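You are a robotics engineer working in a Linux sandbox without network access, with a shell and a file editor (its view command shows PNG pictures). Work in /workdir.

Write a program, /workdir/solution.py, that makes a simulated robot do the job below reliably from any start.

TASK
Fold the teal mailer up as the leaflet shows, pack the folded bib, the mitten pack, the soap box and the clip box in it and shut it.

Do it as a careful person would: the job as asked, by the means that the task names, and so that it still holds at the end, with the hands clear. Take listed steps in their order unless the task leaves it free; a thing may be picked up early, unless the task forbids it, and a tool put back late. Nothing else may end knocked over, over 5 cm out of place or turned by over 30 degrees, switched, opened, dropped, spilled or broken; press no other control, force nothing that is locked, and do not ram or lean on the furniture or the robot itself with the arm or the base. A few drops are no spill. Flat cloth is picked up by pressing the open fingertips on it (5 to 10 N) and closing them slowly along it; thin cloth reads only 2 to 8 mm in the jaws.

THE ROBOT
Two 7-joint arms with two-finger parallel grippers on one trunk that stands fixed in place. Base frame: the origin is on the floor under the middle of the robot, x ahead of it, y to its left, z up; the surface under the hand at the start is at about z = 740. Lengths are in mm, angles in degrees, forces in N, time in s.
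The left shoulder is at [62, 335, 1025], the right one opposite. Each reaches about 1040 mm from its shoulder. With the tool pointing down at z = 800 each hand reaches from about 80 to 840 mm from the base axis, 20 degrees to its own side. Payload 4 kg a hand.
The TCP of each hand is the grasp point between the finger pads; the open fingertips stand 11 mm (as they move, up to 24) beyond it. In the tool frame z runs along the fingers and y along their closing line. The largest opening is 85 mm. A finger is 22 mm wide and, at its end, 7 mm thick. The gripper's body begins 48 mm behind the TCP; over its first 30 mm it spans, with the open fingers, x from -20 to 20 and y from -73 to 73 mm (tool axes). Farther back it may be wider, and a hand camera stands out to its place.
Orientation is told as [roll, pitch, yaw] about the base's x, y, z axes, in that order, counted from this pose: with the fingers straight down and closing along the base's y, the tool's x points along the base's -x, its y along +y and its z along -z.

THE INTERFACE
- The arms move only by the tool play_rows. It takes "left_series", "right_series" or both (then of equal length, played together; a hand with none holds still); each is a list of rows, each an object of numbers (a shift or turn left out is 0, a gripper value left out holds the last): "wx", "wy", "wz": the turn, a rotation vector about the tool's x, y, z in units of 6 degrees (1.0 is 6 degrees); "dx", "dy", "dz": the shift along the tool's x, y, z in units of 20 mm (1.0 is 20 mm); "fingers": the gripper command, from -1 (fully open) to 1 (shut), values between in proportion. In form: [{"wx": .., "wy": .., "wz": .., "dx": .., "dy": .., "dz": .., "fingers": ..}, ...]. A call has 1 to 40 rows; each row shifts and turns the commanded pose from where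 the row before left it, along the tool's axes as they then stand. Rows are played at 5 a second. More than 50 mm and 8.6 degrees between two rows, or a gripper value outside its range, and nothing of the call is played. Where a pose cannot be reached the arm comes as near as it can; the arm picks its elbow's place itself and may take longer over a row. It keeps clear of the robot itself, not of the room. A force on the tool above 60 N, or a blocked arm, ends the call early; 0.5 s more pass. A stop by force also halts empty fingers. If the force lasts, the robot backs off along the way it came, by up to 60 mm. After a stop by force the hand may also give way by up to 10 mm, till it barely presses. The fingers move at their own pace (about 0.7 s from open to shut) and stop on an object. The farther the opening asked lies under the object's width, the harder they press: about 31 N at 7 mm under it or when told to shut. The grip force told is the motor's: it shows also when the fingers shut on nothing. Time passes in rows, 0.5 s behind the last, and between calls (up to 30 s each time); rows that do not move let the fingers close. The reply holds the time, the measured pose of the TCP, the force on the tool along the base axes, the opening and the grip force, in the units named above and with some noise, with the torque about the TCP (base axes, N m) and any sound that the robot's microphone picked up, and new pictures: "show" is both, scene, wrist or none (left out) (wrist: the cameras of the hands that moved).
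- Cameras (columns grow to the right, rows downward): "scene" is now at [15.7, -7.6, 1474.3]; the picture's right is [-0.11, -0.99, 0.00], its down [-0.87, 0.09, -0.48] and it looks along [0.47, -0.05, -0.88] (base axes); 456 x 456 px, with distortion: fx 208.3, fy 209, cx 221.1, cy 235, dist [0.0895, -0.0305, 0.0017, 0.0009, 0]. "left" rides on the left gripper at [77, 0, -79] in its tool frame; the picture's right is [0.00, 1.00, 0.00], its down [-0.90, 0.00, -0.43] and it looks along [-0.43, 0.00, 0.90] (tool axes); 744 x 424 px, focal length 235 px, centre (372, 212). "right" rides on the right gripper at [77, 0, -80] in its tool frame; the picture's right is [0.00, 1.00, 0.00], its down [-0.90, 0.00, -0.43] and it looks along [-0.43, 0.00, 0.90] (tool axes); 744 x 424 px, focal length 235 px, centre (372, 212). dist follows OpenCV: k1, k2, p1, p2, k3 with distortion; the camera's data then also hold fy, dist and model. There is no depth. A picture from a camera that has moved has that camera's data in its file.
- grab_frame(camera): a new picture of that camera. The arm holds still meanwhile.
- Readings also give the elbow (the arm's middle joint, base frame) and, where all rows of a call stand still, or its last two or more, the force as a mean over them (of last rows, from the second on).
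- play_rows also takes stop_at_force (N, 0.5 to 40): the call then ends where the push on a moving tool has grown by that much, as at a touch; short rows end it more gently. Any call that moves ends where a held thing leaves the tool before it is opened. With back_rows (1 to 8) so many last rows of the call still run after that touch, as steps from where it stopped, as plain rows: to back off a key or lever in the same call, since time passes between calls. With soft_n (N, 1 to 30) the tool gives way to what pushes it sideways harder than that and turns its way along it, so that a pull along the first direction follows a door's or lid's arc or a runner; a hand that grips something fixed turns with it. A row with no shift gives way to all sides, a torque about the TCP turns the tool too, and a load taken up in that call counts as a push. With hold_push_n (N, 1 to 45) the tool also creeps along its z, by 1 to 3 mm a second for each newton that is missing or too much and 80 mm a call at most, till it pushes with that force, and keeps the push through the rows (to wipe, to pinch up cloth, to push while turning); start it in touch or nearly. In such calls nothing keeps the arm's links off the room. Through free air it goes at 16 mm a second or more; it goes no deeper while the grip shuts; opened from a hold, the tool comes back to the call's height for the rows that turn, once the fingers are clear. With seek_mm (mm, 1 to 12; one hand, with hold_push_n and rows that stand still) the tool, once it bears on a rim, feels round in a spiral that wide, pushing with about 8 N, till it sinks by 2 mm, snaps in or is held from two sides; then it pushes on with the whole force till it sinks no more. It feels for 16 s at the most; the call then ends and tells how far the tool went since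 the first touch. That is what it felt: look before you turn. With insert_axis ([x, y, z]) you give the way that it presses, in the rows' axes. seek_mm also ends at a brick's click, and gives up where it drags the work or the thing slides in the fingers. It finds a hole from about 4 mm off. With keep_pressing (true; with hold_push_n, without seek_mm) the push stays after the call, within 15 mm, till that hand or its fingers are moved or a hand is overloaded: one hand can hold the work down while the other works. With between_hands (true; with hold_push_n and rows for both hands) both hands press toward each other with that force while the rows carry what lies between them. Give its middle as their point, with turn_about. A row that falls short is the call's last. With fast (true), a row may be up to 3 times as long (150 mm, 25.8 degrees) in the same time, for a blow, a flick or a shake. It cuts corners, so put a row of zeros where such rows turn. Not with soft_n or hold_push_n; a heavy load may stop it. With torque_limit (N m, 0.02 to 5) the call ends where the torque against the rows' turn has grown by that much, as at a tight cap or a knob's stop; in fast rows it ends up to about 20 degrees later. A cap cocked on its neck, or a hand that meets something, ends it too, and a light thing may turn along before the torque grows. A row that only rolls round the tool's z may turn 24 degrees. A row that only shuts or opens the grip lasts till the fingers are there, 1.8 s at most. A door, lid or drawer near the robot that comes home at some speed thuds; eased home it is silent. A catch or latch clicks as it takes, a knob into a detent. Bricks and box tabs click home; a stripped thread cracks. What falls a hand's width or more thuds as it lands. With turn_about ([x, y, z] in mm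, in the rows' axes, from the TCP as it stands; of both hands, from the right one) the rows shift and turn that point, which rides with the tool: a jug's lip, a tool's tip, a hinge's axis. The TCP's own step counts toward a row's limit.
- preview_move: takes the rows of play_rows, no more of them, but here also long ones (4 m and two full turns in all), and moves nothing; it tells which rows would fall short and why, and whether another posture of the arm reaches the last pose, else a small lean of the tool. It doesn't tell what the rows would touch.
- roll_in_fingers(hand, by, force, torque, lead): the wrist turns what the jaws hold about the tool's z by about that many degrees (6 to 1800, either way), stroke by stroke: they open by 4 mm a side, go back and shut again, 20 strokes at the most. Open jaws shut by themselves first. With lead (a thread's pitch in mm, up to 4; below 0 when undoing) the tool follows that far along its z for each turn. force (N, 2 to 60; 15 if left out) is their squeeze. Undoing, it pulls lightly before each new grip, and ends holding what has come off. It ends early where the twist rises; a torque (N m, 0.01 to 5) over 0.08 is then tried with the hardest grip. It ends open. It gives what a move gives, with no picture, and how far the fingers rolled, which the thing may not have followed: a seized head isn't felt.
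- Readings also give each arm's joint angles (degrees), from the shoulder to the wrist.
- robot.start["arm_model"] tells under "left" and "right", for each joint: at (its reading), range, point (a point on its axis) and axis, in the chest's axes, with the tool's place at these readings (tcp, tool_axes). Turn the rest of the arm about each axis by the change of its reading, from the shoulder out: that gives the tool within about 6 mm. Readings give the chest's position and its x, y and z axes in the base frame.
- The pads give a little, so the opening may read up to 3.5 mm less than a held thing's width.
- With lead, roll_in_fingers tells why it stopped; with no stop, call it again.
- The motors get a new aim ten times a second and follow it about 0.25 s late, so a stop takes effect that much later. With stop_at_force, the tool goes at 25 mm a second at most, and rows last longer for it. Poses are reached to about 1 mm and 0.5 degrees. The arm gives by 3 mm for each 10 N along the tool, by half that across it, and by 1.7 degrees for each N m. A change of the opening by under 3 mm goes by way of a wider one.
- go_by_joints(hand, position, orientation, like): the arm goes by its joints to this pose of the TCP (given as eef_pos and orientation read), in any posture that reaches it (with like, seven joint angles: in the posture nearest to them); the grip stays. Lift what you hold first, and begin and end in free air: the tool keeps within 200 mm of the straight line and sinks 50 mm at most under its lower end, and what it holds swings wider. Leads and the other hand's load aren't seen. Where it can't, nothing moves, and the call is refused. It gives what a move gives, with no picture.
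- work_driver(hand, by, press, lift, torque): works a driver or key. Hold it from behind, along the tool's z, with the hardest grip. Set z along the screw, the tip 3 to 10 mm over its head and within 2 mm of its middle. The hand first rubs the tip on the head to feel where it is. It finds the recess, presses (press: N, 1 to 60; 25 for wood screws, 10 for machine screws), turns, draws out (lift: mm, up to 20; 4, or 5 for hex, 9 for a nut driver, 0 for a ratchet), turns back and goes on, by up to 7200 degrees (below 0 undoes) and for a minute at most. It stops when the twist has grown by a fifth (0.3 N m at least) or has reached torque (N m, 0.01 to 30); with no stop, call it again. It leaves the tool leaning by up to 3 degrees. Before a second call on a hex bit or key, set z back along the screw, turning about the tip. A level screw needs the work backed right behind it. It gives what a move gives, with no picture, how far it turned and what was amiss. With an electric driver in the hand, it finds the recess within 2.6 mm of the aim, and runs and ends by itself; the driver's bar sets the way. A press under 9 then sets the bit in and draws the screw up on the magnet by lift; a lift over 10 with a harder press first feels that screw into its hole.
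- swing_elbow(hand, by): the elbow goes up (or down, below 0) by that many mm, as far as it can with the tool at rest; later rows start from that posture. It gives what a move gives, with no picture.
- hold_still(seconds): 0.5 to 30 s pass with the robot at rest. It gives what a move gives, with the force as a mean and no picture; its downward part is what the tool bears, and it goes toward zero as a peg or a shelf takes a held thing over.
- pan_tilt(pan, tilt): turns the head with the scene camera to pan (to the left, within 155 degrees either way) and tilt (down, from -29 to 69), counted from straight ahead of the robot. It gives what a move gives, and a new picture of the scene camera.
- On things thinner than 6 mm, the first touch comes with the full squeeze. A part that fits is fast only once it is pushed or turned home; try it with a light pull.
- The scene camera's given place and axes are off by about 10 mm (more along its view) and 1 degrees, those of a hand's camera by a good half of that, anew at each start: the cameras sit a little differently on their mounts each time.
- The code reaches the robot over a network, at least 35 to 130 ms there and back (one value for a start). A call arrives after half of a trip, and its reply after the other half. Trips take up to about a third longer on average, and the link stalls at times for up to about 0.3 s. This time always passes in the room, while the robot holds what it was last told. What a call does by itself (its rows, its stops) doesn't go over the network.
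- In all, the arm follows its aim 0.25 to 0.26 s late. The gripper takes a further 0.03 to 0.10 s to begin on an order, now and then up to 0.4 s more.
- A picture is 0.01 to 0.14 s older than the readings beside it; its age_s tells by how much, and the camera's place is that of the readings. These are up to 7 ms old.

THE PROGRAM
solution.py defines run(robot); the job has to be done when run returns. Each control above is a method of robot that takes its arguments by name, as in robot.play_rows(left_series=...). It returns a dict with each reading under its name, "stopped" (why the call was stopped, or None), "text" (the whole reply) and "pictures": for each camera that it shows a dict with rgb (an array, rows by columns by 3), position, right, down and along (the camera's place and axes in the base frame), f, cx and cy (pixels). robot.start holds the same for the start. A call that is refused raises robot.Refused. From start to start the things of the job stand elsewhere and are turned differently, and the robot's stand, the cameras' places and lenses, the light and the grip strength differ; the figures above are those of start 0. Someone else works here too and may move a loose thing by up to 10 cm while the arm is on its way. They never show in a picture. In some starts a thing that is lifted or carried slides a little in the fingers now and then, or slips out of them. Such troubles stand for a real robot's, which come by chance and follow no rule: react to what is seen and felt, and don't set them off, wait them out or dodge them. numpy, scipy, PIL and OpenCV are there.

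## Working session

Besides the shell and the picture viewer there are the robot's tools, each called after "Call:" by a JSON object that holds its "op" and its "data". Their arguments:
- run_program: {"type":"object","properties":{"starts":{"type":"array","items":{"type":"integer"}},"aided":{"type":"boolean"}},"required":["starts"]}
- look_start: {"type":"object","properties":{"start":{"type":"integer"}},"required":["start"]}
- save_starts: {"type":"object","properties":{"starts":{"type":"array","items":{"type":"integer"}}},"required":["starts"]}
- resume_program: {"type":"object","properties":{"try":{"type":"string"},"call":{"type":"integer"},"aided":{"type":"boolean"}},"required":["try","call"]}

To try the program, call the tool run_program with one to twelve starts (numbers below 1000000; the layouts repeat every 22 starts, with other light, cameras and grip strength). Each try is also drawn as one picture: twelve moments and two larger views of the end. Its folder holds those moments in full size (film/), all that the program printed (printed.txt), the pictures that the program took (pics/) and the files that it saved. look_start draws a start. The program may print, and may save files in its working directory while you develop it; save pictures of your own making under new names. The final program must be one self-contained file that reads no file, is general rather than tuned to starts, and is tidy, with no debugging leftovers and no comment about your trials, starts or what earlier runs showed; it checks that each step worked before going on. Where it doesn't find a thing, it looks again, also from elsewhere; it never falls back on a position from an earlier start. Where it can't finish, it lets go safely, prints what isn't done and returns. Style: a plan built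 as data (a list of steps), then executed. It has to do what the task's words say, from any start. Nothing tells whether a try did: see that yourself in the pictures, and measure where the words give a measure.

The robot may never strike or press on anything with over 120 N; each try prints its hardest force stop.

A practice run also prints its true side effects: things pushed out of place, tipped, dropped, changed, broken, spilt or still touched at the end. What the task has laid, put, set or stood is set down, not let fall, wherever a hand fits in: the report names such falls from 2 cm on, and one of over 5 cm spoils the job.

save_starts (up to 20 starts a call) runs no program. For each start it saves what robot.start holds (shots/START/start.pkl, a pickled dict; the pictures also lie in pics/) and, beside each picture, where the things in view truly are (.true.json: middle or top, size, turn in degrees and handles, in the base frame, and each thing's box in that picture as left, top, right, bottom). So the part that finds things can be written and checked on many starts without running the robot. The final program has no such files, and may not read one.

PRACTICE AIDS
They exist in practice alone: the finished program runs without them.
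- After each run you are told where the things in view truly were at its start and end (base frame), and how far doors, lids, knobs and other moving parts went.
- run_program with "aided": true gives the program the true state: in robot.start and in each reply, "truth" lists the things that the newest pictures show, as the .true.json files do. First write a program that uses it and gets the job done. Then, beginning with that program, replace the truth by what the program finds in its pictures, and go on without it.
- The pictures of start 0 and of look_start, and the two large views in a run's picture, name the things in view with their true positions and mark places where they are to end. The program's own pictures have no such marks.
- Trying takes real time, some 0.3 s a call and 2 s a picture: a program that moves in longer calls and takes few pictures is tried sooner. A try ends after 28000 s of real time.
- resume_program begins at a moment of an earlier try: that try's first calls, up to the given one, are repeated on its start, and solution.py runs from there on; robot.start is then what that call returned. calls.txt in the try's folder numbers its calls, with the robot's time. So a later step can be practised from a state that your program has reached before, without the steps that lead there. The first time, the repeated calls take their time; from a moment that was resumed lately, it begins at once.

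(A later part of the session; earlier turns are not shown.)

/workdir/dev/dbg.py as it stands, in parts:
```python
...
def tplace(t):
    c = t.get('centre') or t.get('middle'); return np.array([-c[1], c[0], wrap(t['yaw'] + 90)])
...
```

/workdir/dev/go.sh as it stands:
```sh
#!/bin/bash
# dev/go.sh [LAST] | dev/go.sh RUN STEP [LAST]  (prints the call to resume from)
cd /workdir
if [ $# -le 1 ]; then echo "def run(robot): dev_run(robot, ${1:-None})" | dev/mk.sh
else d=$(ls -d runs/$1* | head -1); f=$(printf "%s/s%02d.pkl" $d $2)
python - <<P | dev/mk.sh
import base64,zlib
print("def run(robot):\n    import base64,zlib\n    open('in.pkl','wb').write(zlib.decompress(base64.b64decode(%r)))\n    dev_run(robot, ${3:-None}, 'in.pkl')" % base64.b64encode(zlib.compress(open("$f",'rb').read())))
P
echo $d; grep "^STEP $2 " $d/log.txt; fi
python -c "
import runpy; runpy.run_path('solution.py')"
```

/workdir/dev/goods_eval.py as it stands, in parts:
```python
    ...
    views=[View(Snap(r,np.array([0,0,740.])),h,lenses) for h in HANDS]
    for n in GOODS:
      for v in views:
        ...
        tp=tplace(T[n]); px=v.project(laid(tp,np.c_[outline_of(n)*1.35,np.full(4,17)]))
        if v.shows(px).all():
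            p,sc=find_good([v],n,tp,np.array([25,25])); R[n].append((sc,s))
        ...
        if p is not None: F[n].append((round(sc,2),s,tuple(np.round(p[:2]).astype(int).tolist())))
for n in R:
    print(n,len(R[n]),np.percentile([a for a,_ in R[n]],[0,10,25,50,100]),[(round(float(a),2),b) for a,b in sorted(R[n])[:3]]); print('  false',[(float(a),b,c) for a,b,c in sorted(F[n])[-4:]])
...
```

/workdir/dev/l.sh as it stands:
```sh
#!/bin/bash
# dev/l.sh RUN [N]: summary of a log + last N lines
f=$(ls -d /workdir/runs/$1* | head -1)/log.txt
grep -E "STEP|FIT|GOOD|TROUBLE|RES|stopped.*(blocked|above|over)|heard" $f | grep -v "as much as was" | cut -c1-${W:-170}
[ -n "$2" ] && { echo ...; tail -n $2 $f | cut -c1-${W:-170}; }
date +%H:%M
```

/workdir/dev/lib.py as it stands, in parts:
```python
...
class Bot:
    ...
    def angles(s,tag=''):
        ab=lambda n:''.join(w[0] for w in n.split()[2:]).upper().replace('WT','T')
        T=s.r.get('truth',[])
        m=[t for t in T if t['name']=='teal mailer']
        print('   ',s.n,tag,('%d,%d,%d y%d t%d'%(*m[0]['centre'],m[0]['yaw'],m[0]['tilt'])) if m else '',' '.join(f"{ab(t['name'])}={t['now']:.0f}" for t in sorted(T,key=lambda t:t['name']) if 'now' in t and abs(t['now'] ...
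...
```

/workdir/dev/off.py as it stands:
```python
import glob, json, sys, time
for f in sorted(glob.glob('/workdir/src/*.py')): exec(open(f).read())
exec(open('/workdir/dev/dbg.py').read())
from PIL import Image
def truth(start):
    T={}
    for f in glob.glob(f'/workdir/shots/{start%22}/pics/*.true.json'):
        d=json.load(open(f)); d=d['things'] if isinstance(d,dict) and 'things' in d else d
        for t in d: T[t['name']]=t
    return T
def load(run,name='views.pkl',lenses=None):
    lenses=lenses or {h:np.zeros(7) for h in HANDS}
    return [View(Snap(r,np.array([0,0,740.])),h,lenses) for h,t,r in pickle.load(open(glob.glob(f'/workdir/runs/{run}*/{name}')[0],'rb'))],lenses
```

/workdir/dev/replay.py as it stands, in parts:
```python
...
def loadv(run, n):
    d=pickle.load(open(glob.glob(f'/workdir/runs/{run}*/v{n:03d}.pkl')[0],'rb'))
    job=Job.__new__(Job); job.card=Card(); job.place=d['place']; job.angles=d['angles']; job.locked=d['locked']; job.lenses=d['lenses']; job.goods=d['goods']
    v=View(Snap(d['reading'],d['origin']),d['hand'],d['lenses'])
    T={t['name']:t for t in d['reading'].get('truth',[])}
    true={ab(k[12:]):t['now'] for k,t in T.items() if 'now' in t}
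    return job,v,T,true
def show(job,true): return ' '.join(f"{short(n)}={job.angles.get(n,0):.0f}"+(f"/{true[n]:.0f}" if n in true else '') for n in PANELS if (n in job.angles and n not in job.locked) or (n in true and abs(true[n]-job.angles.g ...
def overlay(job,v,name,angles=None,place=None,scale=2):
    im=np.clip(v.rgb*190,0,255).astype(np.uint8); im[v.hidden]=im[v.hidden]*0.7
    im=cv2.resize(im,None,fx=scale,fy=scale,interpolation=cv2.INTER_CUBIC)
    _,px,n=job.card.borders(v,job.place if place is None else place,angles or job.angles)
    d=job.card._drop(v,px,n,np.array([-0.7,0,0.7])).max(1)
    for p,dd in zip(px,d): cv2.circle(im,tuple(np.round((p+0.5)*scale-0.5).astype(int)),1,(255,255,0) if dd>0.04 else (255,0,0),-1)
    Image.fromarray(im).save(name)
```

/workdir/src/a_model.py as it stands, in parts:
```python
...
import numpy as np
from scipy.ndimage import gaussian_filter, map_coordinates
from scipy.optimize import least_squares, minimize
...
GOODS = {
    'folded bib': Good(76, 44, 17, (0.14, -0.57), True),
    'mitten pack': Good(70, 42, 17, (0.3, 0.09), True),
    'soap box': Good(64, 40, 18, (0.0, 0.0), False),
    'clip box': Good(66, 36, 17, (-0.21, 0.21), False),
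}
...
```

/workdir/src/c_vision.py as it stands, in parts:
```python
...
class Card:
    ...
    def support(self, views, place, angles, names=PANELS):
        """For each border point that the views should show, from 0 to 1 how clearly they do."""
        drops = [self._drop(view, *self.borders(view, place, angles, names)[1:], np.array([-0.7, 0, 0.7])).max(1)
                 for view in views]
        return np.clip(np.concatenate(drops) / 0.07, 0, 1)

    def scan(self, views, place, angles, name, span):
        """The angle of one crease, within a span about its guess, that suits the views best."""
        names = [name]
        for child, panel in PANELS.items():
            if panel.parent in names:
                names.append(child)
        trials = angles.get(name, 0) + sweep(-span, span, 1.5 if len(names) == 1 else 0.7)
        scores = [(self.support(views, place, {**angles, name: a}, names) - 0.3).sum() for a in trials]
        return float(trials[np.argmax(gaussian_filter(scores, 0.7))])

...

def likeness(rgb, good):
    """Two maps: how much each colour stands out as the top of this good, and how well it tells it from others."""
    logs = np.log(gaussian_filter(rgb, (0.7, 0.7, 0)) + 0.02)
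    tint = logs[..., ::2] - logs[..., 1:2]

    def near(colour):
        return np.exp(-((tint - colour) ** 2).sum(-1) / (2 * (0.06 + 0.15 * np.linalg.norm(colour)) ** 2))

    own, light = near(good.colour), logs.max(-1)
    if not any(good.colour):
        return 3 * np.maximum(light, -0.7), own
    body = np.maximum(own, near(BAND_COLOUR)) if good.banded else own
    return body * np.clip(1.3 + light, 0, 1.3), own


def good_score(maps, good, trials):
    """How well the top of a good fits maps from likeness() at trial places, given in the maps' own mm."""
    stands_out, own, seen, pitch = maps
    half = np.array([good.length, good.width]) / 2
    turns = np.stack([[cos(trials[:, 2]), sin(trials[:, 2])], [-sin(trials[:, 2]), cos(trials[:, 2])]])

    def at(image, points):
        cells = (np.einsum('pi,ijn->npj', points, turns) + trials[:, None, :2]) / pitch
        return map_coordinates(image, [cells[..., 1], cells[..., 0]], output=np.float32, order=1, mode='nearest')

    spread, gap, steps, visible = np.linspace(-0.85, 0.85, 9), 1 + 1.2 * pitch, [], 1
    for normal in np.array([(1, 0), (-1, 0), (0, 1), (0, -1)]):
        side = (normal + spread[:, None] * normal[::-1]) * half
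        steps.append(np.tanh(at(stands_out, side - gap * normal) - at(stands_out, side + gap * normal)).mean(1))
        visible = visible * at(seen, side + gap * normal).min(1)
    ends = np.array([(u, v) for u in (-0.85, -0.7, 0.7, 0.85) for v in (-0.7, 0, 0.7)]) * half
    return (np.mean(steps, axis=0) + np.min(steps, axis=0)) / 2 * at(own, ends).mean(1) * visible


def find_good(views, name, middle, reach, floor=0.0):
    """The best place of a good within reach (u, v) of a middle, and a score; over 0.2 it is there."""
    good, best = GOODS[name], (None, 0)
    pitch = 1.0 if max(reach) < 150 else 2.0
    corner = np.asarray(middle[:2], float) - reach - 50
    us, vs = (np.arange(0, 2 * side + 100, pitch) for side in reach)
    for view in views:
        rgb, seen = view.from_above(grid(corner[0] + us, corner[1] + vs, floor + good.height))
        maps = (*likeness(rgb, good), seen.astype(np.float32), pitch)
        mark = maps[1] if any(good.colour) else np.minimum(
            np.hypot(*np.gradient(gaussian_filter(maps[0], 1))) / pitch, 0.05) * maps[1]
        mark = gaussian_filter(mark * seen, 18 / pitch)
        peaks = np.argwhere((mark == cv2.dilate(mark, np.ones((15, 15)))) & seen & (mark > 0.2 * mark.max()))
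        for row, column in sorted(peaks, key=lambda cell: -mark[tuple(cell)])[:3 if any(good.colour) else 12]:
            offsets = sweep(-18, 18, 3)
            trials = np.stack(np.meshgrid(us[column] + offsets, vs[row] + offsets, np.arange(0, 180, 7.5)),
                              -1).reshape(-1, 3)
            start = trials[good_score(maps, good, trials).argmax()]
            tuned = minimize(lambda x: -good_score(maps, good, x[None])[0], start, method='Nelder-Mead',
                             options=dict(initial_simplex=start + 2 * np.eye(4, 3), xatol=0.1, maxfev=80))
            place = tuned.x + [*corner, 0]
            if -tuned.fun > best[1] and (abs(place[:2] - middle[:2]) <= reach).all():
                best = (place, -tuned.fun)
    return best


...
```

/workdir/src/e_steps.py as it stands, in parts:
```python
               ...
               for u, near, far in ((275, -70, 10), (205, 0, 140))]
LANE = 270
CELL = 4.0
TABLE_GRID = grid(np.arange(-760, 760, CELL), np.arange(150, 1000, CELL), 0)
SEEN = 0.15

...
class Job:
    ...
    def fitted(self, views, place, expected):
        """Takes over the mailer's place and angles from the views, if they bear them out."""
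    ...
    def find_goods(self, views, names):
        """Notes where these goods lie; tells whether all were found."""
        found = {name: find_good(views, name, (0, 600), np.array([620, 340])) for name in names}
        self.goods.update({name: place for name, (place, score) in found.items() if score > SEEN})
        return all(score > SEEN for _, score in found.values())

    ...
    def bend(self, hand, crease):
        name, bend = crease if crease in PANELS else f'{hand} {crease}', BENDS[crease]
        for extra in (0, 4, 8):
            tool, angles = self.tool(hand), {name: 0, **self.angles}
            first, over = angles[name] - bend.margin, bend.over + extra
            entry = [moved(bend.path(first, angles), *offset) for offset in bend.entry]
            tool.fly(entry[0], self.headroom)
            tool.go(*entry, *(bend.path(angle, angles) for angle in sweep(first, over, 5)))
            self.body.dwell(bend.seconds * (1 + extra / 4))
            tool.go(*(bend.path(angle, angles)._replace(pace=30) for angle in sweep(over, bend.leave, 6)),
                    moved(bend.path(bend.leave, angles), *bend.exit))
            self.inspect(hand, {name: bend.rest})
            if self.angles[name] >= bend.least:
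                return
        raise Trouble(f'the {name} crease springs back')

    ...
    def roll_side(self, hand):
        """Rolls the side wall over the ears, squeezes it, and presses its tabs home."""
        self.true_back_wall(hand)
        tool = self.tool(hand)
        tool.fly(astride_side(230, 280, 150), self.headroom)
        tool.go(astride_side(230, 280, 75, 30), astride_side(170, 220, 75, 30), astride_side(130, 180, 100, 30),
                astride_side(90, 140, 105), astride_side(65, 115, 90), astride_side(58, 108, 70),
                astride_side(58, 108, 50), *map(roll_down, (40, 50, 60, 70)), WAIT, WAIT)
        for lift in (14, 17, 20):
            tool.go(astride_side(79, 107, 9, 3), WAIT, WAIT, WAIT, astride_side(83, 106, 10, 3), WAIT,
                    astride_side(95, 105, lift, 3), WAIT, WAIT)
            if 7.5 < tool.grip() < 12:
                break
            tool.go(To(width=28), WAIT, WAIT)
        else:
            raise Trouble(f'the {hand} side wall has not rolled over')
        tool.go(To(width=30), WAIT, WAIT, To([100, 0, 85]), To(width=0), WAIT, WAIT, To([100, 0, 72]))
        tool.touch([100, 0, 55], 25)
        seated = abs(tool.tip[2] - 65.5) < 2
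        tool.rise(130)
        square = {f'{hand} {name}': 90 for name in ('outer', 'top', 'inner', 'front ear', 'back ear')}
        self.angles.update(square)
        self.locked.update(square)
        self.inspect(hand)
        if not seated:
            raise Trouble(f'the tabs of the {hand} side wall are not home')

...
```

View /tmp/o.png

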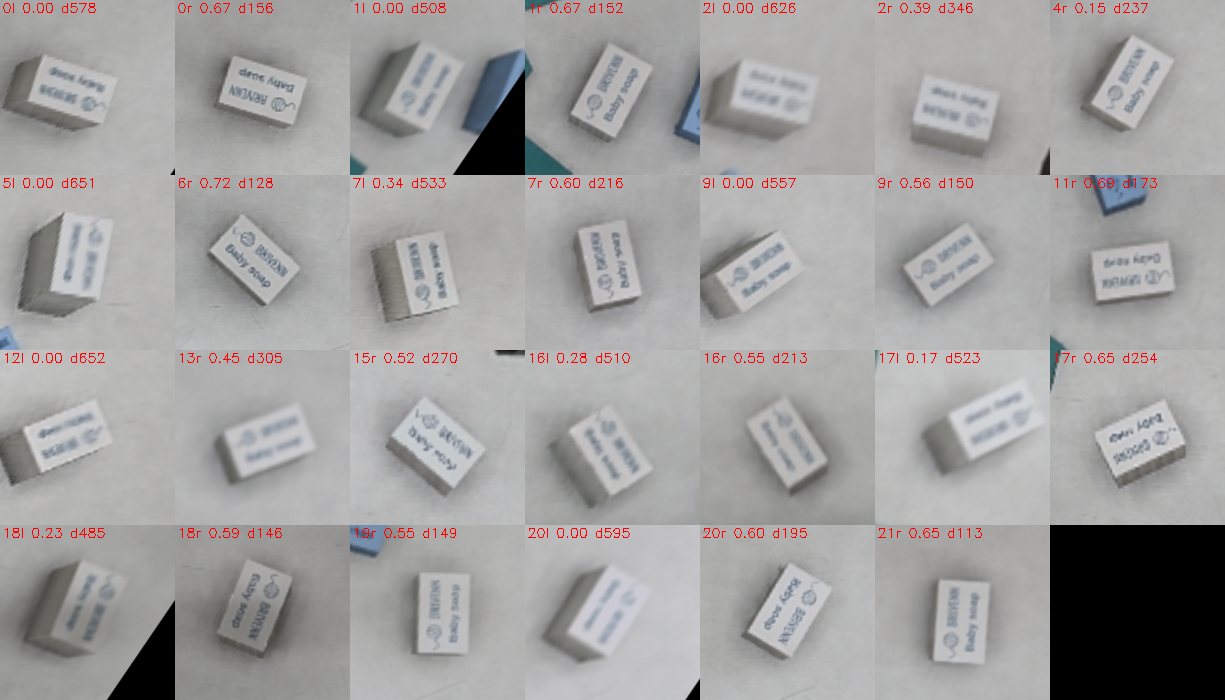

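```bash
cd /workdir; python - <<'E'
p='src/c_vision.py'; s=open(p).read()
s=s.replace("def likeness(rgb, good):","def likeness(rgb, good, pitch):")
s=s.replace("""        return 3 * np.maximum(light, -0.7), own
""","""        blue = gaussian_filter(tint[..., 1] - tint[..., 0], 2 / pitch)
        printed = np.clip((blue - minimum_filter(blue, int(24 / pitch))) / 0.06, 0, 1) * (abs(blue) < 0.25)
        return 3 * np.maximum(light, -0.7), gaussian_filter(printed, 3 / pitch) * np.clip(2 + 2.5 * light, 0, 1)
""")
s=s.replace("""    own, light = near(good.colour), logs.max(-1)
    if not any""","""    light = logs.max(-1)
    if not any""").replace("""    body = np.maximum(own,""","""    own = near(good.colour)
    body = np.maximum(own,""")
s=s.replace("""    ends = np.array([(u, v) for u in (-0.85, -0.7, 0.7, 0.85) for v in (-0.7, 0, 0.7)]) * half
""","""    us, vs = ((0.7, 0.85), (0.2, 0.7)) if good.banded else ((0.2, 0.55), (0.2, 0.45))
    inside = np.array([(a * u, b * v) for u, v, a, b in product(us, vs, (-1, 1), (-1, 1))]) * half
""").replace("at(own, ends)","at(own, inside)")
s=s.replace("likeness(rgb, good), seen","likeness(rgb, good, pitch), seen")
a=s.index("        mark = maps[1] if any"); b=s.index("        peaks = np.argwhere")
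s=s[:a]+"        mark = gaussian_filter(maps[1] * seen, 14 / pitch)\n"+s[b:]
s=s.replace("[:3 if any(good.colour) else 12]","[:4 if any(good.colour) else 16]")
open(p,'w').write(s)
p='src/a_model.py'; s=open(p).read()
s=s.replace("import gaussian_filter, map_coordinates","import gaussian_filter, map_coordinates, minimum_filter")
open(p,'w').write(s)
E
sed -i 's/for n in GOODS:$/for n in (sys.argv[1:] or GOODS):/; s/^for n in R:/for n in (sys.argv[1:] or GOODS):/; s/if v.shows(px).all():/if v.shows(px).all() and np.linalg.norm(v.position[:2]-tp[:2])<450:/' dev/goods_eval.py; time python dev/goods_eval.py 'soap box'
```

```text
soap box 16 [0.34 0.37 0.4  0.47 0.57] [(0.34, 2), (0.36, 13), (0.38, 9)]
  false [(0.16, 2, (-120, 384)), (0.17, 4, (-32, 385)), (0.17, 7, (-588, 749)), (0.18, 2, (541, 736))]
(array([-321.2 ,  590.03,   -0.05]), np.float64(0.5036602020263672))
(array([-18.86, 524.15,  88.03]), np.float64(0.5016869902610779))
real	2m6.997s
user	2m2.648s
sys	0m0.966s
```

```bash
cd /workdir; python - <<'E'
p='src/e_steps.py'; s=open(p).read()
s=s.replace("SEEN = 0.15","SEEN = 0.21")
s=s.replace("find_good(views, name, (0, 600), np.array([620, 340]))","find_good(views, name, (self.place[0], 600), np.array([520, 340]))")
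s=s.replace("""        square = {f'{hand} {name}': 90 for name in ('outer', 'top', 'inner', 'front ear', 'back ear')}
""","""        square = dict.fromkeys(['front', 'back', *(f'{hand} {name}' for name in SIDE_PANELS)], 89.7)
""")
s=s.replace("LANE = 270\n","SIDE_PANELS = ('outer', 'top', 'inner', 'front ear', 'back ear')\nLANE = 270\n")
s=s.replace("""        for extra in (0, 4, 8):
            tool, angles""","""        if crease == 'wing':
            self.angles.setdefault('lid', 0)
        for extra in (0, 4, 8):
            tool, angles""")
open(p,'w').write(s)
p='src/c_vision.py'; s=open(p).read()
s=s.replace("""        return float(trials[np.argmax(gaussian_filter(scores, 0.7))])""","""        return float(trials[np.argmax(gaussian_filter(scores, 0.7) - 0.1 * abs(trials - angles[name]))])""").replace("trials = angles.get(name, 0) + sweep","trials = angles[name] + sweep")
open(p,'w').write(s)
E
python - <<'E'
exec(open('/workdir/dev/off.py').read())
for s in range(22):
    T=truth(s); m=tplace(T['teal mailer']); print(s, m, *[(tplace(T[n])[:2]).round().astype(int).tolist() if n in T else None for n in GOODS])
E
dev/go.sh 050 17 30
```

```text
0 [ 63. 590. -17.] [-210, 553] [-321, 537] [471, 542] [412, 746]
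1 [ 10. 592. -36.] [-320, 777] [-374, 556] [260, 564] [346, 558]
2 [-111.  525.   -6.] [-312, 780] [-444, 753] [232, 781] [184, 684]
3 [370. 507. -50.] [105, 701] [422, 888] None [568, 278]
4 [ -4. 521. -14.] [-197, 800] [-332, 626] [457, 503] [364, 572]
5 [-45. 511.  11.] [-286, 766] [-449, 704] [278, 754] [199, 668]
6 [-91. 534. -13.] [-369, 658] [-342, 471] [220, 455] [150, 757]
7 [ 49. 571. -23.] [-93, 800] [-249, 685] [410, 561] [416, 728]
8 [ 25. 610.   4.] [-356, 503] [-231, 809] [396, 599] [324, 498]
9 [-102.  572.   14.] [-400, 653] [-367, 759] [213, 555] [184, 758]
10 [ 21. 591.   9.] [-281, 596] [-304, 490] [479, 655] [354, 655]
11 [   6.  586. -125.] [-258, 577] [-333, 724] [338, 554] [323, 642]
12 [-204.  559.  -56.] [-436, 683] [-435, 444] [159, 659] [91, 465]
13 [ 16. 498.  21.] [-327, 511] [-302, 690] [378, 555] [165, 734]
14 [-24. 504.  -7.] [-453, 533] [-351, 695] [296, 602] [234, 664]
15 [  8. 599.  11.] [-315, 540] [-288, 716] [337, 568] [401, 762]
16 [ 49. 532.   1.] [-278, 453] [-250, 686] [301, 661] [448, 617]
17 [118. 583. -13.] [-52, 803] [-226, 517] [379, 670] [516, 599]
18 [ 50. 477. -28.] [-190, 430] [-98, 694] [369, 574] [357, 443]
19 [-16. 575. -27.] [-438, 603] [-301, 714] [314, 506] [236, 581]
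20 [  1. 562.   1.] [-230, 711] [-352, 543] [411, 512] [221, 699]
21 [135. 506.   8.] [-174, 402] [-287, 562] [468, 472] [353, 672]
runs/050_start7
STEP 17 roll the right side wall in call 230 real 570s
```

Call:
{"op": "resume_program", "data": {"try": "runs/050_start7", "call": 230, "aided": true}}

```text
start 7: the program ran to its end; ended at 1390 s after 198 calls; force stops 0; side effects: none; picture: runs/053_start7/film.png
truly, at the start (base frame, mm): teal mailer middle [571.0, -49.0, 741.0], turned -113.0 degrees; folded bib middle [800.0, 93.0, 748.0], turned -18.0 degrees; teal mailer inside top [575.0, -51.0, 743.0], turned -113.0 degrees; mitten pack middle [685.0, 249.0, 748.0], turned -63.0 degrees; soap box middle [561.0, -410.0, 749.0], turned 12.0 degrees; clip box middle [728.0, -416.0, 748.0], turned 45.0 degrees; teal mailer right inner wall middle [492.0, -238.0, 741.0], turned to 0.0 degrees (shut 90.0, open 0.0); teal mailer right wall top middle [506.0, -206.0, 741.0], turned to 0.0 degrees (shut 90.0, open 0.0); teal mailer right outer wall middle [519.0, -174.0, 741.0], turned to -0.0 degrees (shut 90.0, open 0.0); teal mailer left front ear middle [536.0, 103.0, 741.0], turned to -0.0 degrees (shut 90.0, open 0.0); teal mailer right front ear middle [439.0, -131.0, 741.0], turned to -0.0 degrees (shut 90.0, open 0.0); teal mailer front wall middle [486.0, -14.0, 741.0], turned to 0.0 degrees (shut 90.0, open 0.0); teal mailer right back ear middle [606.0, -201.0, 741.0], turned to 0.0 degrees (shut 90.0, open 0.0); teal mailer left outer wall middle [623.0, 75.0, 741.0], turned to -0.0 degrees (shut 90.0, open 0.0); teal mailer left wall top middle [637.0, 108.0, 741.0], turned to 0.0 degrees (shut 90.0, open 0.0); teal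 mailer left inner wall middle [650.0, 139.0, 741.0], turned to 0.0 degrees (shut 90.0, open 0.0)
truly, at the end (base frame, mm): teal mailer middle [521.0, 24.0, 741.0], turned -92.0 degrees; folded bib middle [532.0, 82.0, 751.0], turned 175.0 degrees; teal mailer inside top [525.0, 24.0, 743.0], turned -92.0 degrees; mitten pack middle [521.0, -40.0, 751.0], turned 176.0 degrees; soap box middle [548.0, 22.0, 752.0], turned 89.0 degrees; clip box middle [507.0, 23.0, 751.0], turned 86.0 degrees; teal mailer right lid wing middle [554.0, -67.0, 864.0], turned to 95.4 degrees (shut 90.0, open 0.0); teal mailer left lid wing middle [561.0, 113.0, 864.0], turned to 94.8 degrees (shut 90.0, open 0.0); teal mailer tuck flap middle [554.0, 23.0, 934.0], turned to 64.3 degrees (shut 90.0, open 0.0); teal mailer lid middle [581.0, 22.0, 863.0], turned to 1.3 degrees (shut 90.0, open 0.0); teal mailer right wall top middle [517.0, -76.0, 805.0], turned to 89.0 degrees (shut 90.0, open 0.0); teal mailer left wall top middle [525.0, 124.0, 805.0], turned to 87.8 degrees (shut 90.0, open 0.0); teal mailer right outer wall middle [517.0, -79.0, 773.0], turned to 89.6 degrees (shut 90.0, open 0.0); teal mailer left outer wall middle [525.0, 127.0, 773.0], turned to 89.6 degrees (shut 90.0, open 0.0); teal mailer right inner wall middle [517.0, -72.0, 774.0], turned to 90.4 degrees (shut 90.0, open 0.0); teal mailer left inner wall middle [524.0, 120.0, 774.0], turned to 91.6 degrees (shut 90.0, open 0.0)
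truly, parts that move: teal mailer right inner wall turns from 90 (shut) to 0 (open) degrees: 0 at the start, 0 to 110.2 on the way, 90.4 at the end; teal mailer right wall top turns from 90 (shut) to 0 (open) degrees: 0 at the start, 0 to 99.2 on the way, 89 at the end; teal mailer right outer wall turns from 90 (shut) to 0 (open) degrees: -0 at the start, -0 to 90.4 on the way, 89.6 at the end; teal mailer left front ear turns from 90 (shut) to 0 (open) degrees: -0 at the start, -0 to 89.5 on the way, 89.5 at the end; teal mailer right front ear turns from 90 (shut) to 0 (open) degrees: -0 at the start, -0 to 90 on the way, 89.5 at the end; teal mailer front wall turns from 90 (shut) to 0 (open) degrees: 0 at the start, 0 to 89.9 on the way, 89.3 at the end; teal mailer right back ear turns from 90 (shut) to 0 (open) degrees: 0 at the start, 0 to 90 on the way, 89.5 at the end; teal mailer left outer wall turns from 90 (shut) to 0 (open) degrees: -0 at the start, -0 to 89.6 on the way, 89.6 at the end
done 551s
```

```bash
cd /workdir; dev/l.sh 053 12
```

```text
STEP 17 roll the right side wall in call 230 real 0s
238 912s play r tip[98.9  0.2 65.1] F[ 3.8 -5.8 21.1] w0.0 j7 130 oF[0.8 1.4 1.8] heard: click, click
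   243 FIT True sup 0.68/279 [  6.4 514.4  -2.3] err[-1.6 -0.6 -0.3] t0  (0.7s)
STEP 18 let go of the front wall call 242 real 46s
   249 FIT True sup 0.71/344 [  7.5 515.1  -2.2] err[-0.5  0.1 -0.2] t0  (0.8s)
STEP 19 pack the folded bib call 248 real 60s
   253 GOOD folded bib [-317.4  589.8    1.1] 0.51 err[5.6 0.8 0.1]
   260 FIT True sup 0.93/202 [  8.2 514.2  -2.1] err[ 0.2 -0.8 -0.1] t0  (0.5s)
   269 FIT True sup 0.83/290 [  6.9 514.9  -2.1] err[-1.1 -0.1 -0.1] t0  (0.6s)
   269 GOOD folded bib [-18.3 522.8  87.7] 0.50 err[-0.3 -0.2 -0.3]
   277 FIT True sup 0.88/305 [ -6.7 516.4  -2.1] err[ 0.3  0.4 -0.1] t0  (0.5s)
   277 GOOD folded bib [-55.6 526.   84.2] 0.49 err[ 0.4 -1.   0.2]
   285 FIT True sup 0.84/301 [-17.8 517.8  -2.2] err[ 1.2 -0.2 -0.2] t0  (0.6s)
   285 GOOD folded bib [-69.6 528.   84.5] 0.48 err[ 0.4 -1.   0.5]
   293 FIT True sup 0.87/297 [-25.9 518.1  -2.5] err[-0.9  0.1 -0.5] t0  (0.9s)
   293 GOOD folded bib [-82.4 528.6  85.1] 0.46 err[ 0.6 -1.4  0.1]
STEP 20 pack the mitten pack call 294 real 130s
   297 GOOD mitten pack [-247.9  686.    27.8] 0.51 err[1.1 1.  0.8]
   307 GOOD mitten pack [-285.   624.6   30.8] 0.49 err[ 2.   1.6 -0.2]
   312 GOOD mitten pack [-286.9  624.2   31.8] 0.46 err[0.1 1.2 0.8]
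   319 FIT True sup 0.96/205 [-24.7 518.9  -2. ] err[0.3 0.9 0. ] t0  (0.7s)
   328 FIT True sup 0.85/294 [-25.4 518.1  -2.5] err[-0.4  0.1 -0.5] t0  (0.5s)
   328 GOOD mitten pack [ -0.  520.1  87.7] 0.59 err[-1.  -0.9 -0.3]
   336 FIT True sup 0.84/288 [-24.9 518.3  -2.5] err[-0.9  0.3 -0.5] t0  (0.4s)
   336 GOOD mitten pack [ 38.7 518.1  85.8] 0.58 err[-1.3 -0.9 -0.2]
STEP 21 pack the soap box call 337 real 196s
   340 GOOD soap box [408.2 560.5 102.8] 0.30 err[-1.8 -0.5  0.8]
   347 FIT True sup 0.92/203 [-24.7 519.5  -2.6] err[-0.7  1.5 -0.6] t0  (0.4s)
   356 FIT True sup 0.81/310 [-23.2 517.3  -2.3] err[ 0.8 -0.7 -0.3] t0  (0.4s)
   356 GOOD soap box [-22.7 544.9  -1.5] 0.70 err[-0.7 -0.1 -0.5]
STEP 22 pack the clip box call 357 real 231s
   360 GOOD clip box [414.6 725.5 135. ] 0.57 err[-1.4 -2.5 -0. ]
   367 FIT True sup 0.91/209 [-24.7 519.5  -2.9] err[-0.7  1.5 -0.9] t0  (0.8s)
   376 FIT True sup 0.80/311 [-23.  517.3  -2.3] err[ 1.  -0.7 -0.3] t0  (0.8s)
   376 GOOD clip box [-22.5 504.2 175.5] 0.77 err[ 0.5 -0.8 -0.5]
STEP 23 hold the front wall call 377 real 266s
STEP 24 fold the left wing in call 381 real 276s
   391 FIT True sup 0.92/305 [-23.4 520.3  -1.7] err[0.6 0.3 0.3] t0 Li=-1/-1 LW=94 (3.1s)
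STEP 25 let go of the front wall call 390 real 339s
   397 FIT True sup 0.96/329 [-23.6 520.3  -2.4] err[ 0.4  0.3 -0.4] t0 Li=-1/-1 LW=95/95 (2.8s)
STEP 26 hold the front wall call 396 real 359s
STEP 27 fold the right wing in call 401 real 374s
   411 FIT True sup 0.93/278 [-25.6 522.2  -3. ] err[-1.6  1.2 -1. ] t0 Li=-1/-1 RW=94 LW=97/95 (4.0s)
STEP 28 bend the tuck flap call 410 real 450s
   422 FIT True sup 0.91/398 [-25.  521.7  -2.4] err[-1.   0.7 -0.4] t0 Li=2/2 Tu=63/64 RW=94 LW=98/95 (3.5s)
STEP 29 let go of the front wall call 421 real 531s
   428 FIT True sup 0.95/492 [-23.9 521.2  -2.3] err[ 0.1  0.2 -0.3] t0 Li=2/1 Tu=63/64 RW=96/95 LW=96/95 (1.5s)
...
418 1362s play r tip[ 38.   12.7 212.5] F[-0.4 -0.8  0.2] w39.9 j7 148 oF[0.2 0.3 0.6] 
419 1363s play r tip[ 37.7  12.8 289.9] F[ 0.4  0.7 -0.2] w39.7 j7 151 oF[-0.3  0.5  0.4] 
420 1364s play r tip[ 38.3  13.9 289.8] F[-0.2 -0.7  0.1] w85.4 j7 151 oF[0.  0.6 1. ] 
421 1365s go_b r tip[170.4  37.9 290. ] F[ 0.1  0.2 -0.2] w85.4 j7 142 oF[0.8 0.7 1.5] 
   422 FIT True sup 0.91/398 [-25.  521.7  -2.4] err[-1.   0.7 -0.4] t0 Li=2/2 Tu=63/64 RW=94 LW=98/95 (3.5s)
STEP 29 let go of the front wall call 421 real 531s
423 1370s play l tip[ 59.7 -62.8  37.2] F[-0.3 -0.6  0.2] w36.0 j7 -139 oF[ 0.8  0.  -0.2] 
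424 1372s play l tip[ 59.6 -64.3 130.4] F[-0.3  0.1  0.1] w36.0 j7 -135 oF[ 0.  -0.4 -0.4] 
425 1374s play l tip[ 62.2 -64.8 289.4] F[-0.2  0.3 -0.3] w36.0 j7 -129 oF[ 1.   0.1 -0.5] 
426 1375s play l tip[ 61.3 -66.  288.4] F[ 0.2  0.5 -0.7] w85.3 j7 -130 oF[ 0.1  0.3 -0.1] 
427 1390s go_b l tip[169.7  36.7 290.2] F[ 0.1 -0.4  0.5] w85.3 j7 152 oF[ 0.5 -0.2  0.3] 
   428 FIT True sup 0.95/492 [-23.9 521.2  -2.3] err[ 0.1  0.2 -0.3] t0 Li=2/1 Tu=63/64 RW=96/95 LW=96/95 (1.5s)
23:22
```

```bash
cd /workdir; sed -n '/STEP 19/,/STEP 22/p' runs/053*/log.txt | cut -c1-100 | grep -v FIT | sed -n '20,105p'; cat > /tmp/t.py <<'E'
exec(open('/workdir/dev/replay.py').read())
for run,n in (('053',243),('053',260),('053',319),('053',347),('053',367),('053',376)):
    job,v,T,true=loadv(run,n); job.angles.update(lid=0); t=time.time()
    ok=job.fitted([v],job.place,{}); print(n,ok,job.card.support([v],job.place,job.angles).mean().round(2),job.place-tplace(T['teal mailer']),show(job,true),round(time.time()-t,1))
    overlay(job,v,f'/tmp/o{n}.png',scale=1.2)
a=[np.array(Image.open(f'/tmp/o{n}.png')) for n in (347,376)]
Image.fromarray(np.vstack(a)).save('/tmp/o.png')
E
python /tmp/t.py
```

```text
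   269 GOOD folded bib [-18.3 522.8  87.7] 0.50 err[-0.3 -0.2 -0.3]
270 986s play l tip[-8.7  8.3 31.2] F[-1.  -0.4 -0.5] w0.0 j7 114 oF[-0.4  0.6  0.3] 
271 987s play l tip[-8.   7.   8.9] F[ 0.3  1.1 -0.3] w0.0 j7 112 oF[-0.1  1.4 -0.4] 
272 990s play l tip[24.1  7.7  8.8] F[ 0.7 -0.4 -0.9] w0.0 j7 113 oF[-0.2  0.6  0.6] 
273 992s play l tip[ 23.7   9.  110.6] F[ 0.6  0.1 -0.4] w0.0 j7 120 oF[ 0.1 -0.8  0.6] 
274 993s play l tip[ 25.4   8.8 289.5] F[0.  1.3 0.2] w0.0 j7 130 oF[ 0.1  1.1 -0.1] 
275 995s play l tip[ 24.9   8.9 289.9] F[-0.1 -0.6  0.7] w85.1 j7 129 oF[-0.   0.4 -0.1] 
276 996s go_b l tip[ -0.5   7.1 289.3] F[-0.5  0.   0.3] w85.1 j7 132 oF[0.9 0.  0.4] 
   277 GOOD folded bib [-55.6 526.   84.2] 0.49 err[ 0.4 -1.   0.2]
278 1000s play l tip[10.6  8.8 29.7] F[-0.6  0.4 -0.3] w0.0 j7 115 oF[ 0.2  0.6 -0.5] 
279 1002s play l tip[11.8  7.8  7.4] F[ 1.   0.4 -1.2] w0.0 j7 114 oF[-0.2 -0.  -0.1] 
280 1004s play l tip[23.5  7.6  7.1] F[ 0.6  0.1 -0.4] w0.0 j7 114 oF[ 0.4  0.1 -0.1] 
281 1005s play l tip[ 22.8   9.2 107.3] F[ 0.1 -0.5  0.2] w0.0 j7 121 oF[-0.4  0.4 -0.1] 
282 1007s play l tip[ 24.7   9.3 289.7] F[ 0.5 -0.3  0.8] w0.0 j7 131 oF[ 0.5 -0.6 -0.8] 
283 1009s play l tip[ 23.9   7.8 290.2] F[-0.2  0.4  0.2] w85.0 j7 131 oF[-0.9 -0.  -0.6] 
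284 1010s go_b l tip[ -0.1   6.8 288.4] F[1.5 0.3 0.1] w85.0 j7 133 oF[0.1 0.  0.4] 
   285 GOOD folded bib [-69.6 528.   84.5] 0.48 err[ 0.4 -1.   0.5]
286 1014s play l tip[18.1  9.3 31.5] F[ 0.3 -0.   1.1] w0.1 j7 116 oF[ 0.6 -0.3  0.2] 
287 1016s play l tip[15.6  9.2  9.3] F[0.  0.5 1. ] w0.1 j7 114 oF[-0.6 -0.8  0.3] 
288 1018s play l tip[24.4  9.9  8.8] F[0.1 0.1 0.4] w0.1 j7 114 oF[ 0.1 -0.8 -0.3] 
289 1019s play l tip[ 25.8   8.7 109.9] F[-0.2  0.2 -0.4] w0.1 j7 122 oF[0.1 0.6 0.8] 
290 1021s play l tip[ 29.4   8.3 288. ] F[ 0.9  0.3 -0.4] w0.1 j7 132 oF[ 0.1  0.3 -0.2] 
291 1022s play l tip[ 26.9   8.3 290.4] F[-0.1  0.2  0. ] w85.2 j7 132 oF[ 0.1  0.2 -0.3] 
292 1024s go_b l tip[ -0.4   7.3 288.9] F[-0.3  0.3 -0.5] w85.2 j7 134 oF[0.5 0.2 0.4] 
   293 GOOD folded bib [-82.4 528.6  85.1] 0.46 err[ 0.6 -1.4  0.1]
294 1028s go_b l tip[310.5  -0.1 289.8] F[ 0.2 -0.1  0.9] w85.2 j7 88 oF[0.8 0.1 0.2] 
STEP 20 pack the mitten pack call 294 real 130s
295 1032s go_b l tip[269.7 -29.9 150. ] F[ 0.5  0.3 -0.3] w85.2 j7 31 oF[ 0.3  0.5 -0.7] 
296 1035s play l tip[217.7 163.4  85.5] F[-0.3 -0.6 -0.2] w85.2 j7 39 oF[-0.3  0.9  0.5] 
   297 GOOD mitten pack [-247.9  686.    27.8] 0.51 err[1.1 1.  0.8]
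298 1037s play l tip[227.2 159.8  34.5] F[ 0.5 -0.2 -0.2] w58.3 j7 37 oF[ 0.3  0.5 -0.2] 
299 1039s play l tip[228.8 157.3   7.3] F[-0.4 -0.4  0.2] w58.3 j7 36 oF[-0.5  0.4  0.4] 
300 1041s play l tip[227.4 157.8   6.9] F[-0.  -0.8  0.2] w0.2 j7 36 oF[-1.  -0.1 -0.7] 
301 1043s play l tip[217.7 163.   52. ] F[1.2 0.4 0.2] w0.2 j7 38 oF[0.2 0.3 0.1] 
302 1046s play l tip[271.7 -31.7  80. ] F[ 1.1 -0.4  0.5] w0.2 j7 27 oF[-1.   0.9  0.2] 
303 1047s play l tip[272.  -32.8 151.2] F[ 0.4 -0.4  0. ] w0.2 j7 31 oF[ 0.5 -0.3  0.1] 
304 1049s play l tip[271.7 -32.8 149.5] F[-0.9  0.3 -0.2] w85.0 j7 30 oF[ 0.  -0.6  0.2] 
305 1049s go_b l tip[269.8 -30.3 150.1] F[-0.6  0.2 -0.5] w85.0 j7 30 oF[-0.9 -1.   0.1] 
306 1052s play l tip[217.9 165.7  85.8] F[-0.1  0.6  0. ] w85.0 j7 39 oF[1.1 0.9 0. ] 
   307 GOOD mitten pack [-285.   624.6   30.8] 0.49 err[ 2.   1.6 -0.2]
308 1056s play l tip[271.6 -28.1  83.6] F[0.6 0.2 1. ] w85.0 j7 26 oF[-0.9 -0.3 -0.5] 
309 1057s play l tip[271.2 -28.2 151.6] F[-0.1  0.3 -0.1] w85.0 j7 31 oF[ 0.  -0.3 -0.1] 
310 1058s go_b l tip[270.2 -30.2 150.2] F[0.2 0.3 0.2] w85.0 j7 28 oF[-1.2 -0.1  0.2] 
311 1061s play l tip[251.2 103.9  84.2] F[-0.2 -0.7 -0.3] w85.0 j7 32 oF[0.9 0.1 0. ] 
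   312 GOOD mitten pack [-286.9  624.2   31.8] 0.46 err[0.1 1.2 0.8]
313 1062s play l tip[262.   98.3  35.3] F[0.1 0.9 0. ] w58.2 j7 30 oF[0.5 0.5 0.1] 
314 1064s play l tip[265.3  93.6   6.6] F[-0.2 -0.4 -0.2] w58.2 j7 29 oF[-0.5 -0.5 -0.3] 
315 1066s play l tip[265.2  94.9   8.8] F[-0.4  0.4 -0.5] w42.2 j7 29 oF[-0.2 -0.   0.1] 
316 1068s play l tip[259.8  98.4  56.1] F[-0.2  0.1  0.2] w42.2 j7 31 oF[-0.1 -0.2 -0.1] 
317 1070s play l tip[270.1 -30.8  57. ] F[-0.6 -0.4  0.3] w42.2 j7 23 oF[0.3 0.2 0.4] 
318 1074s play l tip[269.2 -31.8 101. ] F[ 0.9 -0.8  1.2] w42.2 j7 126 oF[ 0.1 -0.6  0. ] 
320 1079s play l tip[-25.8   1.6  90.7] F[-0.5 -0.1 -0.3] w42.2 j7 103 oF[ 0.6  0.1 -0.1] 
321 1080s play l tip[-27.3   2.2  35.5] F[ 0.3 -0.1  0.3] w42.2 j7 99 oF[-0.8 -0.3 -0.1] 
322 1082s play l tip[-25.8   2.9  11.9] F[-0.2  0.1  0.2] w42.2 j7 98 oF[-0.2 -0.3  1.4] 
323 1084s play l tip[-24.9   2.7  36.3] F[ 0.7 -0.1  0.3] w50.8 j7 100 oF[ 0.5  1.1 -0.9] 
324 1086s play l tip[-26.8  -9.2 110.7] F[-0.2 -0.1 -0.2] w50.8 j7 103 oF[-0.2 -0.2 -0.2] 
325 1087s play l tip[-27.6  -9.6 289.8] F[-0.6  0.7 -0.4] w50.8 j7 116 oF[-0.6  1.1 -0.3] 
326 1088s play l tip[-26.6  -9.1 288.6] F[ 0.5 -0.2 -0.5] w85.2 j7 115 oF[0.1 0.5 0.6] 
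327 1090s go_b l tip[ -0.2   6.6 288.5] F[ 0.3  0.1 -1. ] w85.2 j7 134 oF[ 0.9 -0.5  0.7] 
   328 GOOD mitten pack [ -0.  520.1  87.7] 0.59 err[-1.  -0.9 -0.3]
329 1094s play l tip[ 9.   0.7 30.1] F[-0.1 -0.2  0.6] w0.1 j7 115 oF[0.1 0.8 0.2] 
330 1096s play l tip[4.8 4.4 9.2] F[ 0.1 -0.2  0.1] w0.1 j7 114 oF[-0.3  0.6 -0.6] 
331 1099s play l tip[-25.1   4.5   7.3] F[0.4 0.4 0.3] w0.1 j7 112 oF[-0.6  0.3  0.3] 
332 1100s play l tip[-24.9   3.6 109.7] F[-0.3  0.1  0.2] w0.1 j7 119 oF[ 0.1 -0.3  0. ] 
333 1102s play l tip[-24.8   5.2 288.8] F[ 0.4  1.1 -0.4] w0.1 j7 129 oF[0.5 0.7 0. ] 
334 1104s play l tip[-25.4   4.8 288.2] F[ 0.4  0.5 -0.1] w85.1 j7 129 oF[-0.8  0.7 -0.3] 
335 1105s go_b l tip[ -0.2   6.9 288.4] F[ 1.2 -0.4 -0.5] w85.1 j7 136 oF[ 1.2  0.8 -0.6] 
   336 GOOD mitten pack [ 38.7 518.1  85.8] 0.58 err[-1.3 -0.9 -0.2]
337 1109s go_b l tip[310.2  -0.2 290. ] F[-0.1  0.1  0.3] w85.1 j7 87 oF[-0.   0.4  0.4] 
STEP 21 pack the soap box call 337 real 196s
338 1112s go_b r tip[269.7 -29.5 150. ] F[-1.  -0.5 -0.3] w85.2 j7 61 oF[-0.  -0.1 -0.2] 
339 1115s play r tip[410.8  54.9  83.3] F[ 0.1  0.3 -0.6] w85.2 j7 76 oF[ 0.8 -0.  -0.4] 
   340 GOOD soap box [408.2 560.5 102.8] 0.30 err[-1.8 -0.5  0.8]
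341 1117s play r tip[421.   60.3  34.9] F[ 0.1 -0.6  0.3] w80.4 j7 74 oF[0.  0.  0.2] 
342 1119s play r tip[429.5  61.3   7.6] F[-0.6  0.5  0.1] w80.4 j7 72 oF[-0.2 -1.1 -0.4] 
343 1121s play r tip[429.8  61.3  13.6] F[-1.   0.5 -0.6] w64.1 j7 73 oF[-0.  -0.6 -0.3] 
344 1123s play r tip[413.5  57.6  62. ] F[ 0.5 -0.2 -0.6] w64.1 j7 75 oF[-1.5 -0.4  0.1] 
345 1126s play r tip[268.6 -31.8  66.1] F[ 0.1 -0.2 -0.5] w64.1 j7 55 oF[ 0.7  0.2 -0.3] 
346 1129s play r tip[269.5 -34.6 105.7] F[-0.5 -0.1 -1. ] w64.1 j7 118 oF[-0.1  0.   0.1] 
348 1133s play r tip[ 0.5 26.2 95.5] F[-0.6 -0.2 -0.4] w64.1 j7 104 oF[ 0.3  0.4 -0.7] 
349 1134s play r tip[ 0.4 24.6 54.6] F[-0.1 -1.  -1.1] w64.1 j7 100 oF[ 0.2 -0.   0.2] 
350 1136s play r tip[ 1.4 23.8 30. ] F[ 1.4  0.4 -0.6] w64.1 j7 98 oF[0.  0.1 0.2] 
351 1139s play r tip[ 2.  21.6 54.4] F[-0.5  0.1  0.4] w74.2 j7 100 oF[-0.5  0.7 -0.5] 
352 1140s play r tip[  0.7 -13.7 108.7] F[ 0.3 -0.4 -0.2] w74.2 j7 100 oF[-0.5  0.3  0.4] 
353 1142s play r tip[  1.9 -12.7 290.2] F[ 0.6 -0.4 -1.1] w74.2 j7 115 oF[0.6 0.4 0.5] 
354 1143s play r tip[  1.6 -12.  290.4] F[ 0.1 -0.2 -0.2] w84.9 j7 115 oF[-0.2  0.9  0.8] 
243 True 0.93 [-0.   0.4 -0.1] Li=2/0 2.5
260 True 0.93 [ 0.2 -0.8 -0.1] Li=0/0 1.7
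319 True 0.96 [0.3 0.9 0. ] Li=0/0 1.3
347 True 0.92 [-0.7  1.5 -0.6] Li=3/0 1.6
367 True 0.91 [-0.7  1.5 -0.9] Li=0/0 1.3
376 True 0.91 [ 1.   0.8 -0.3] Li=2/0 2.7
```

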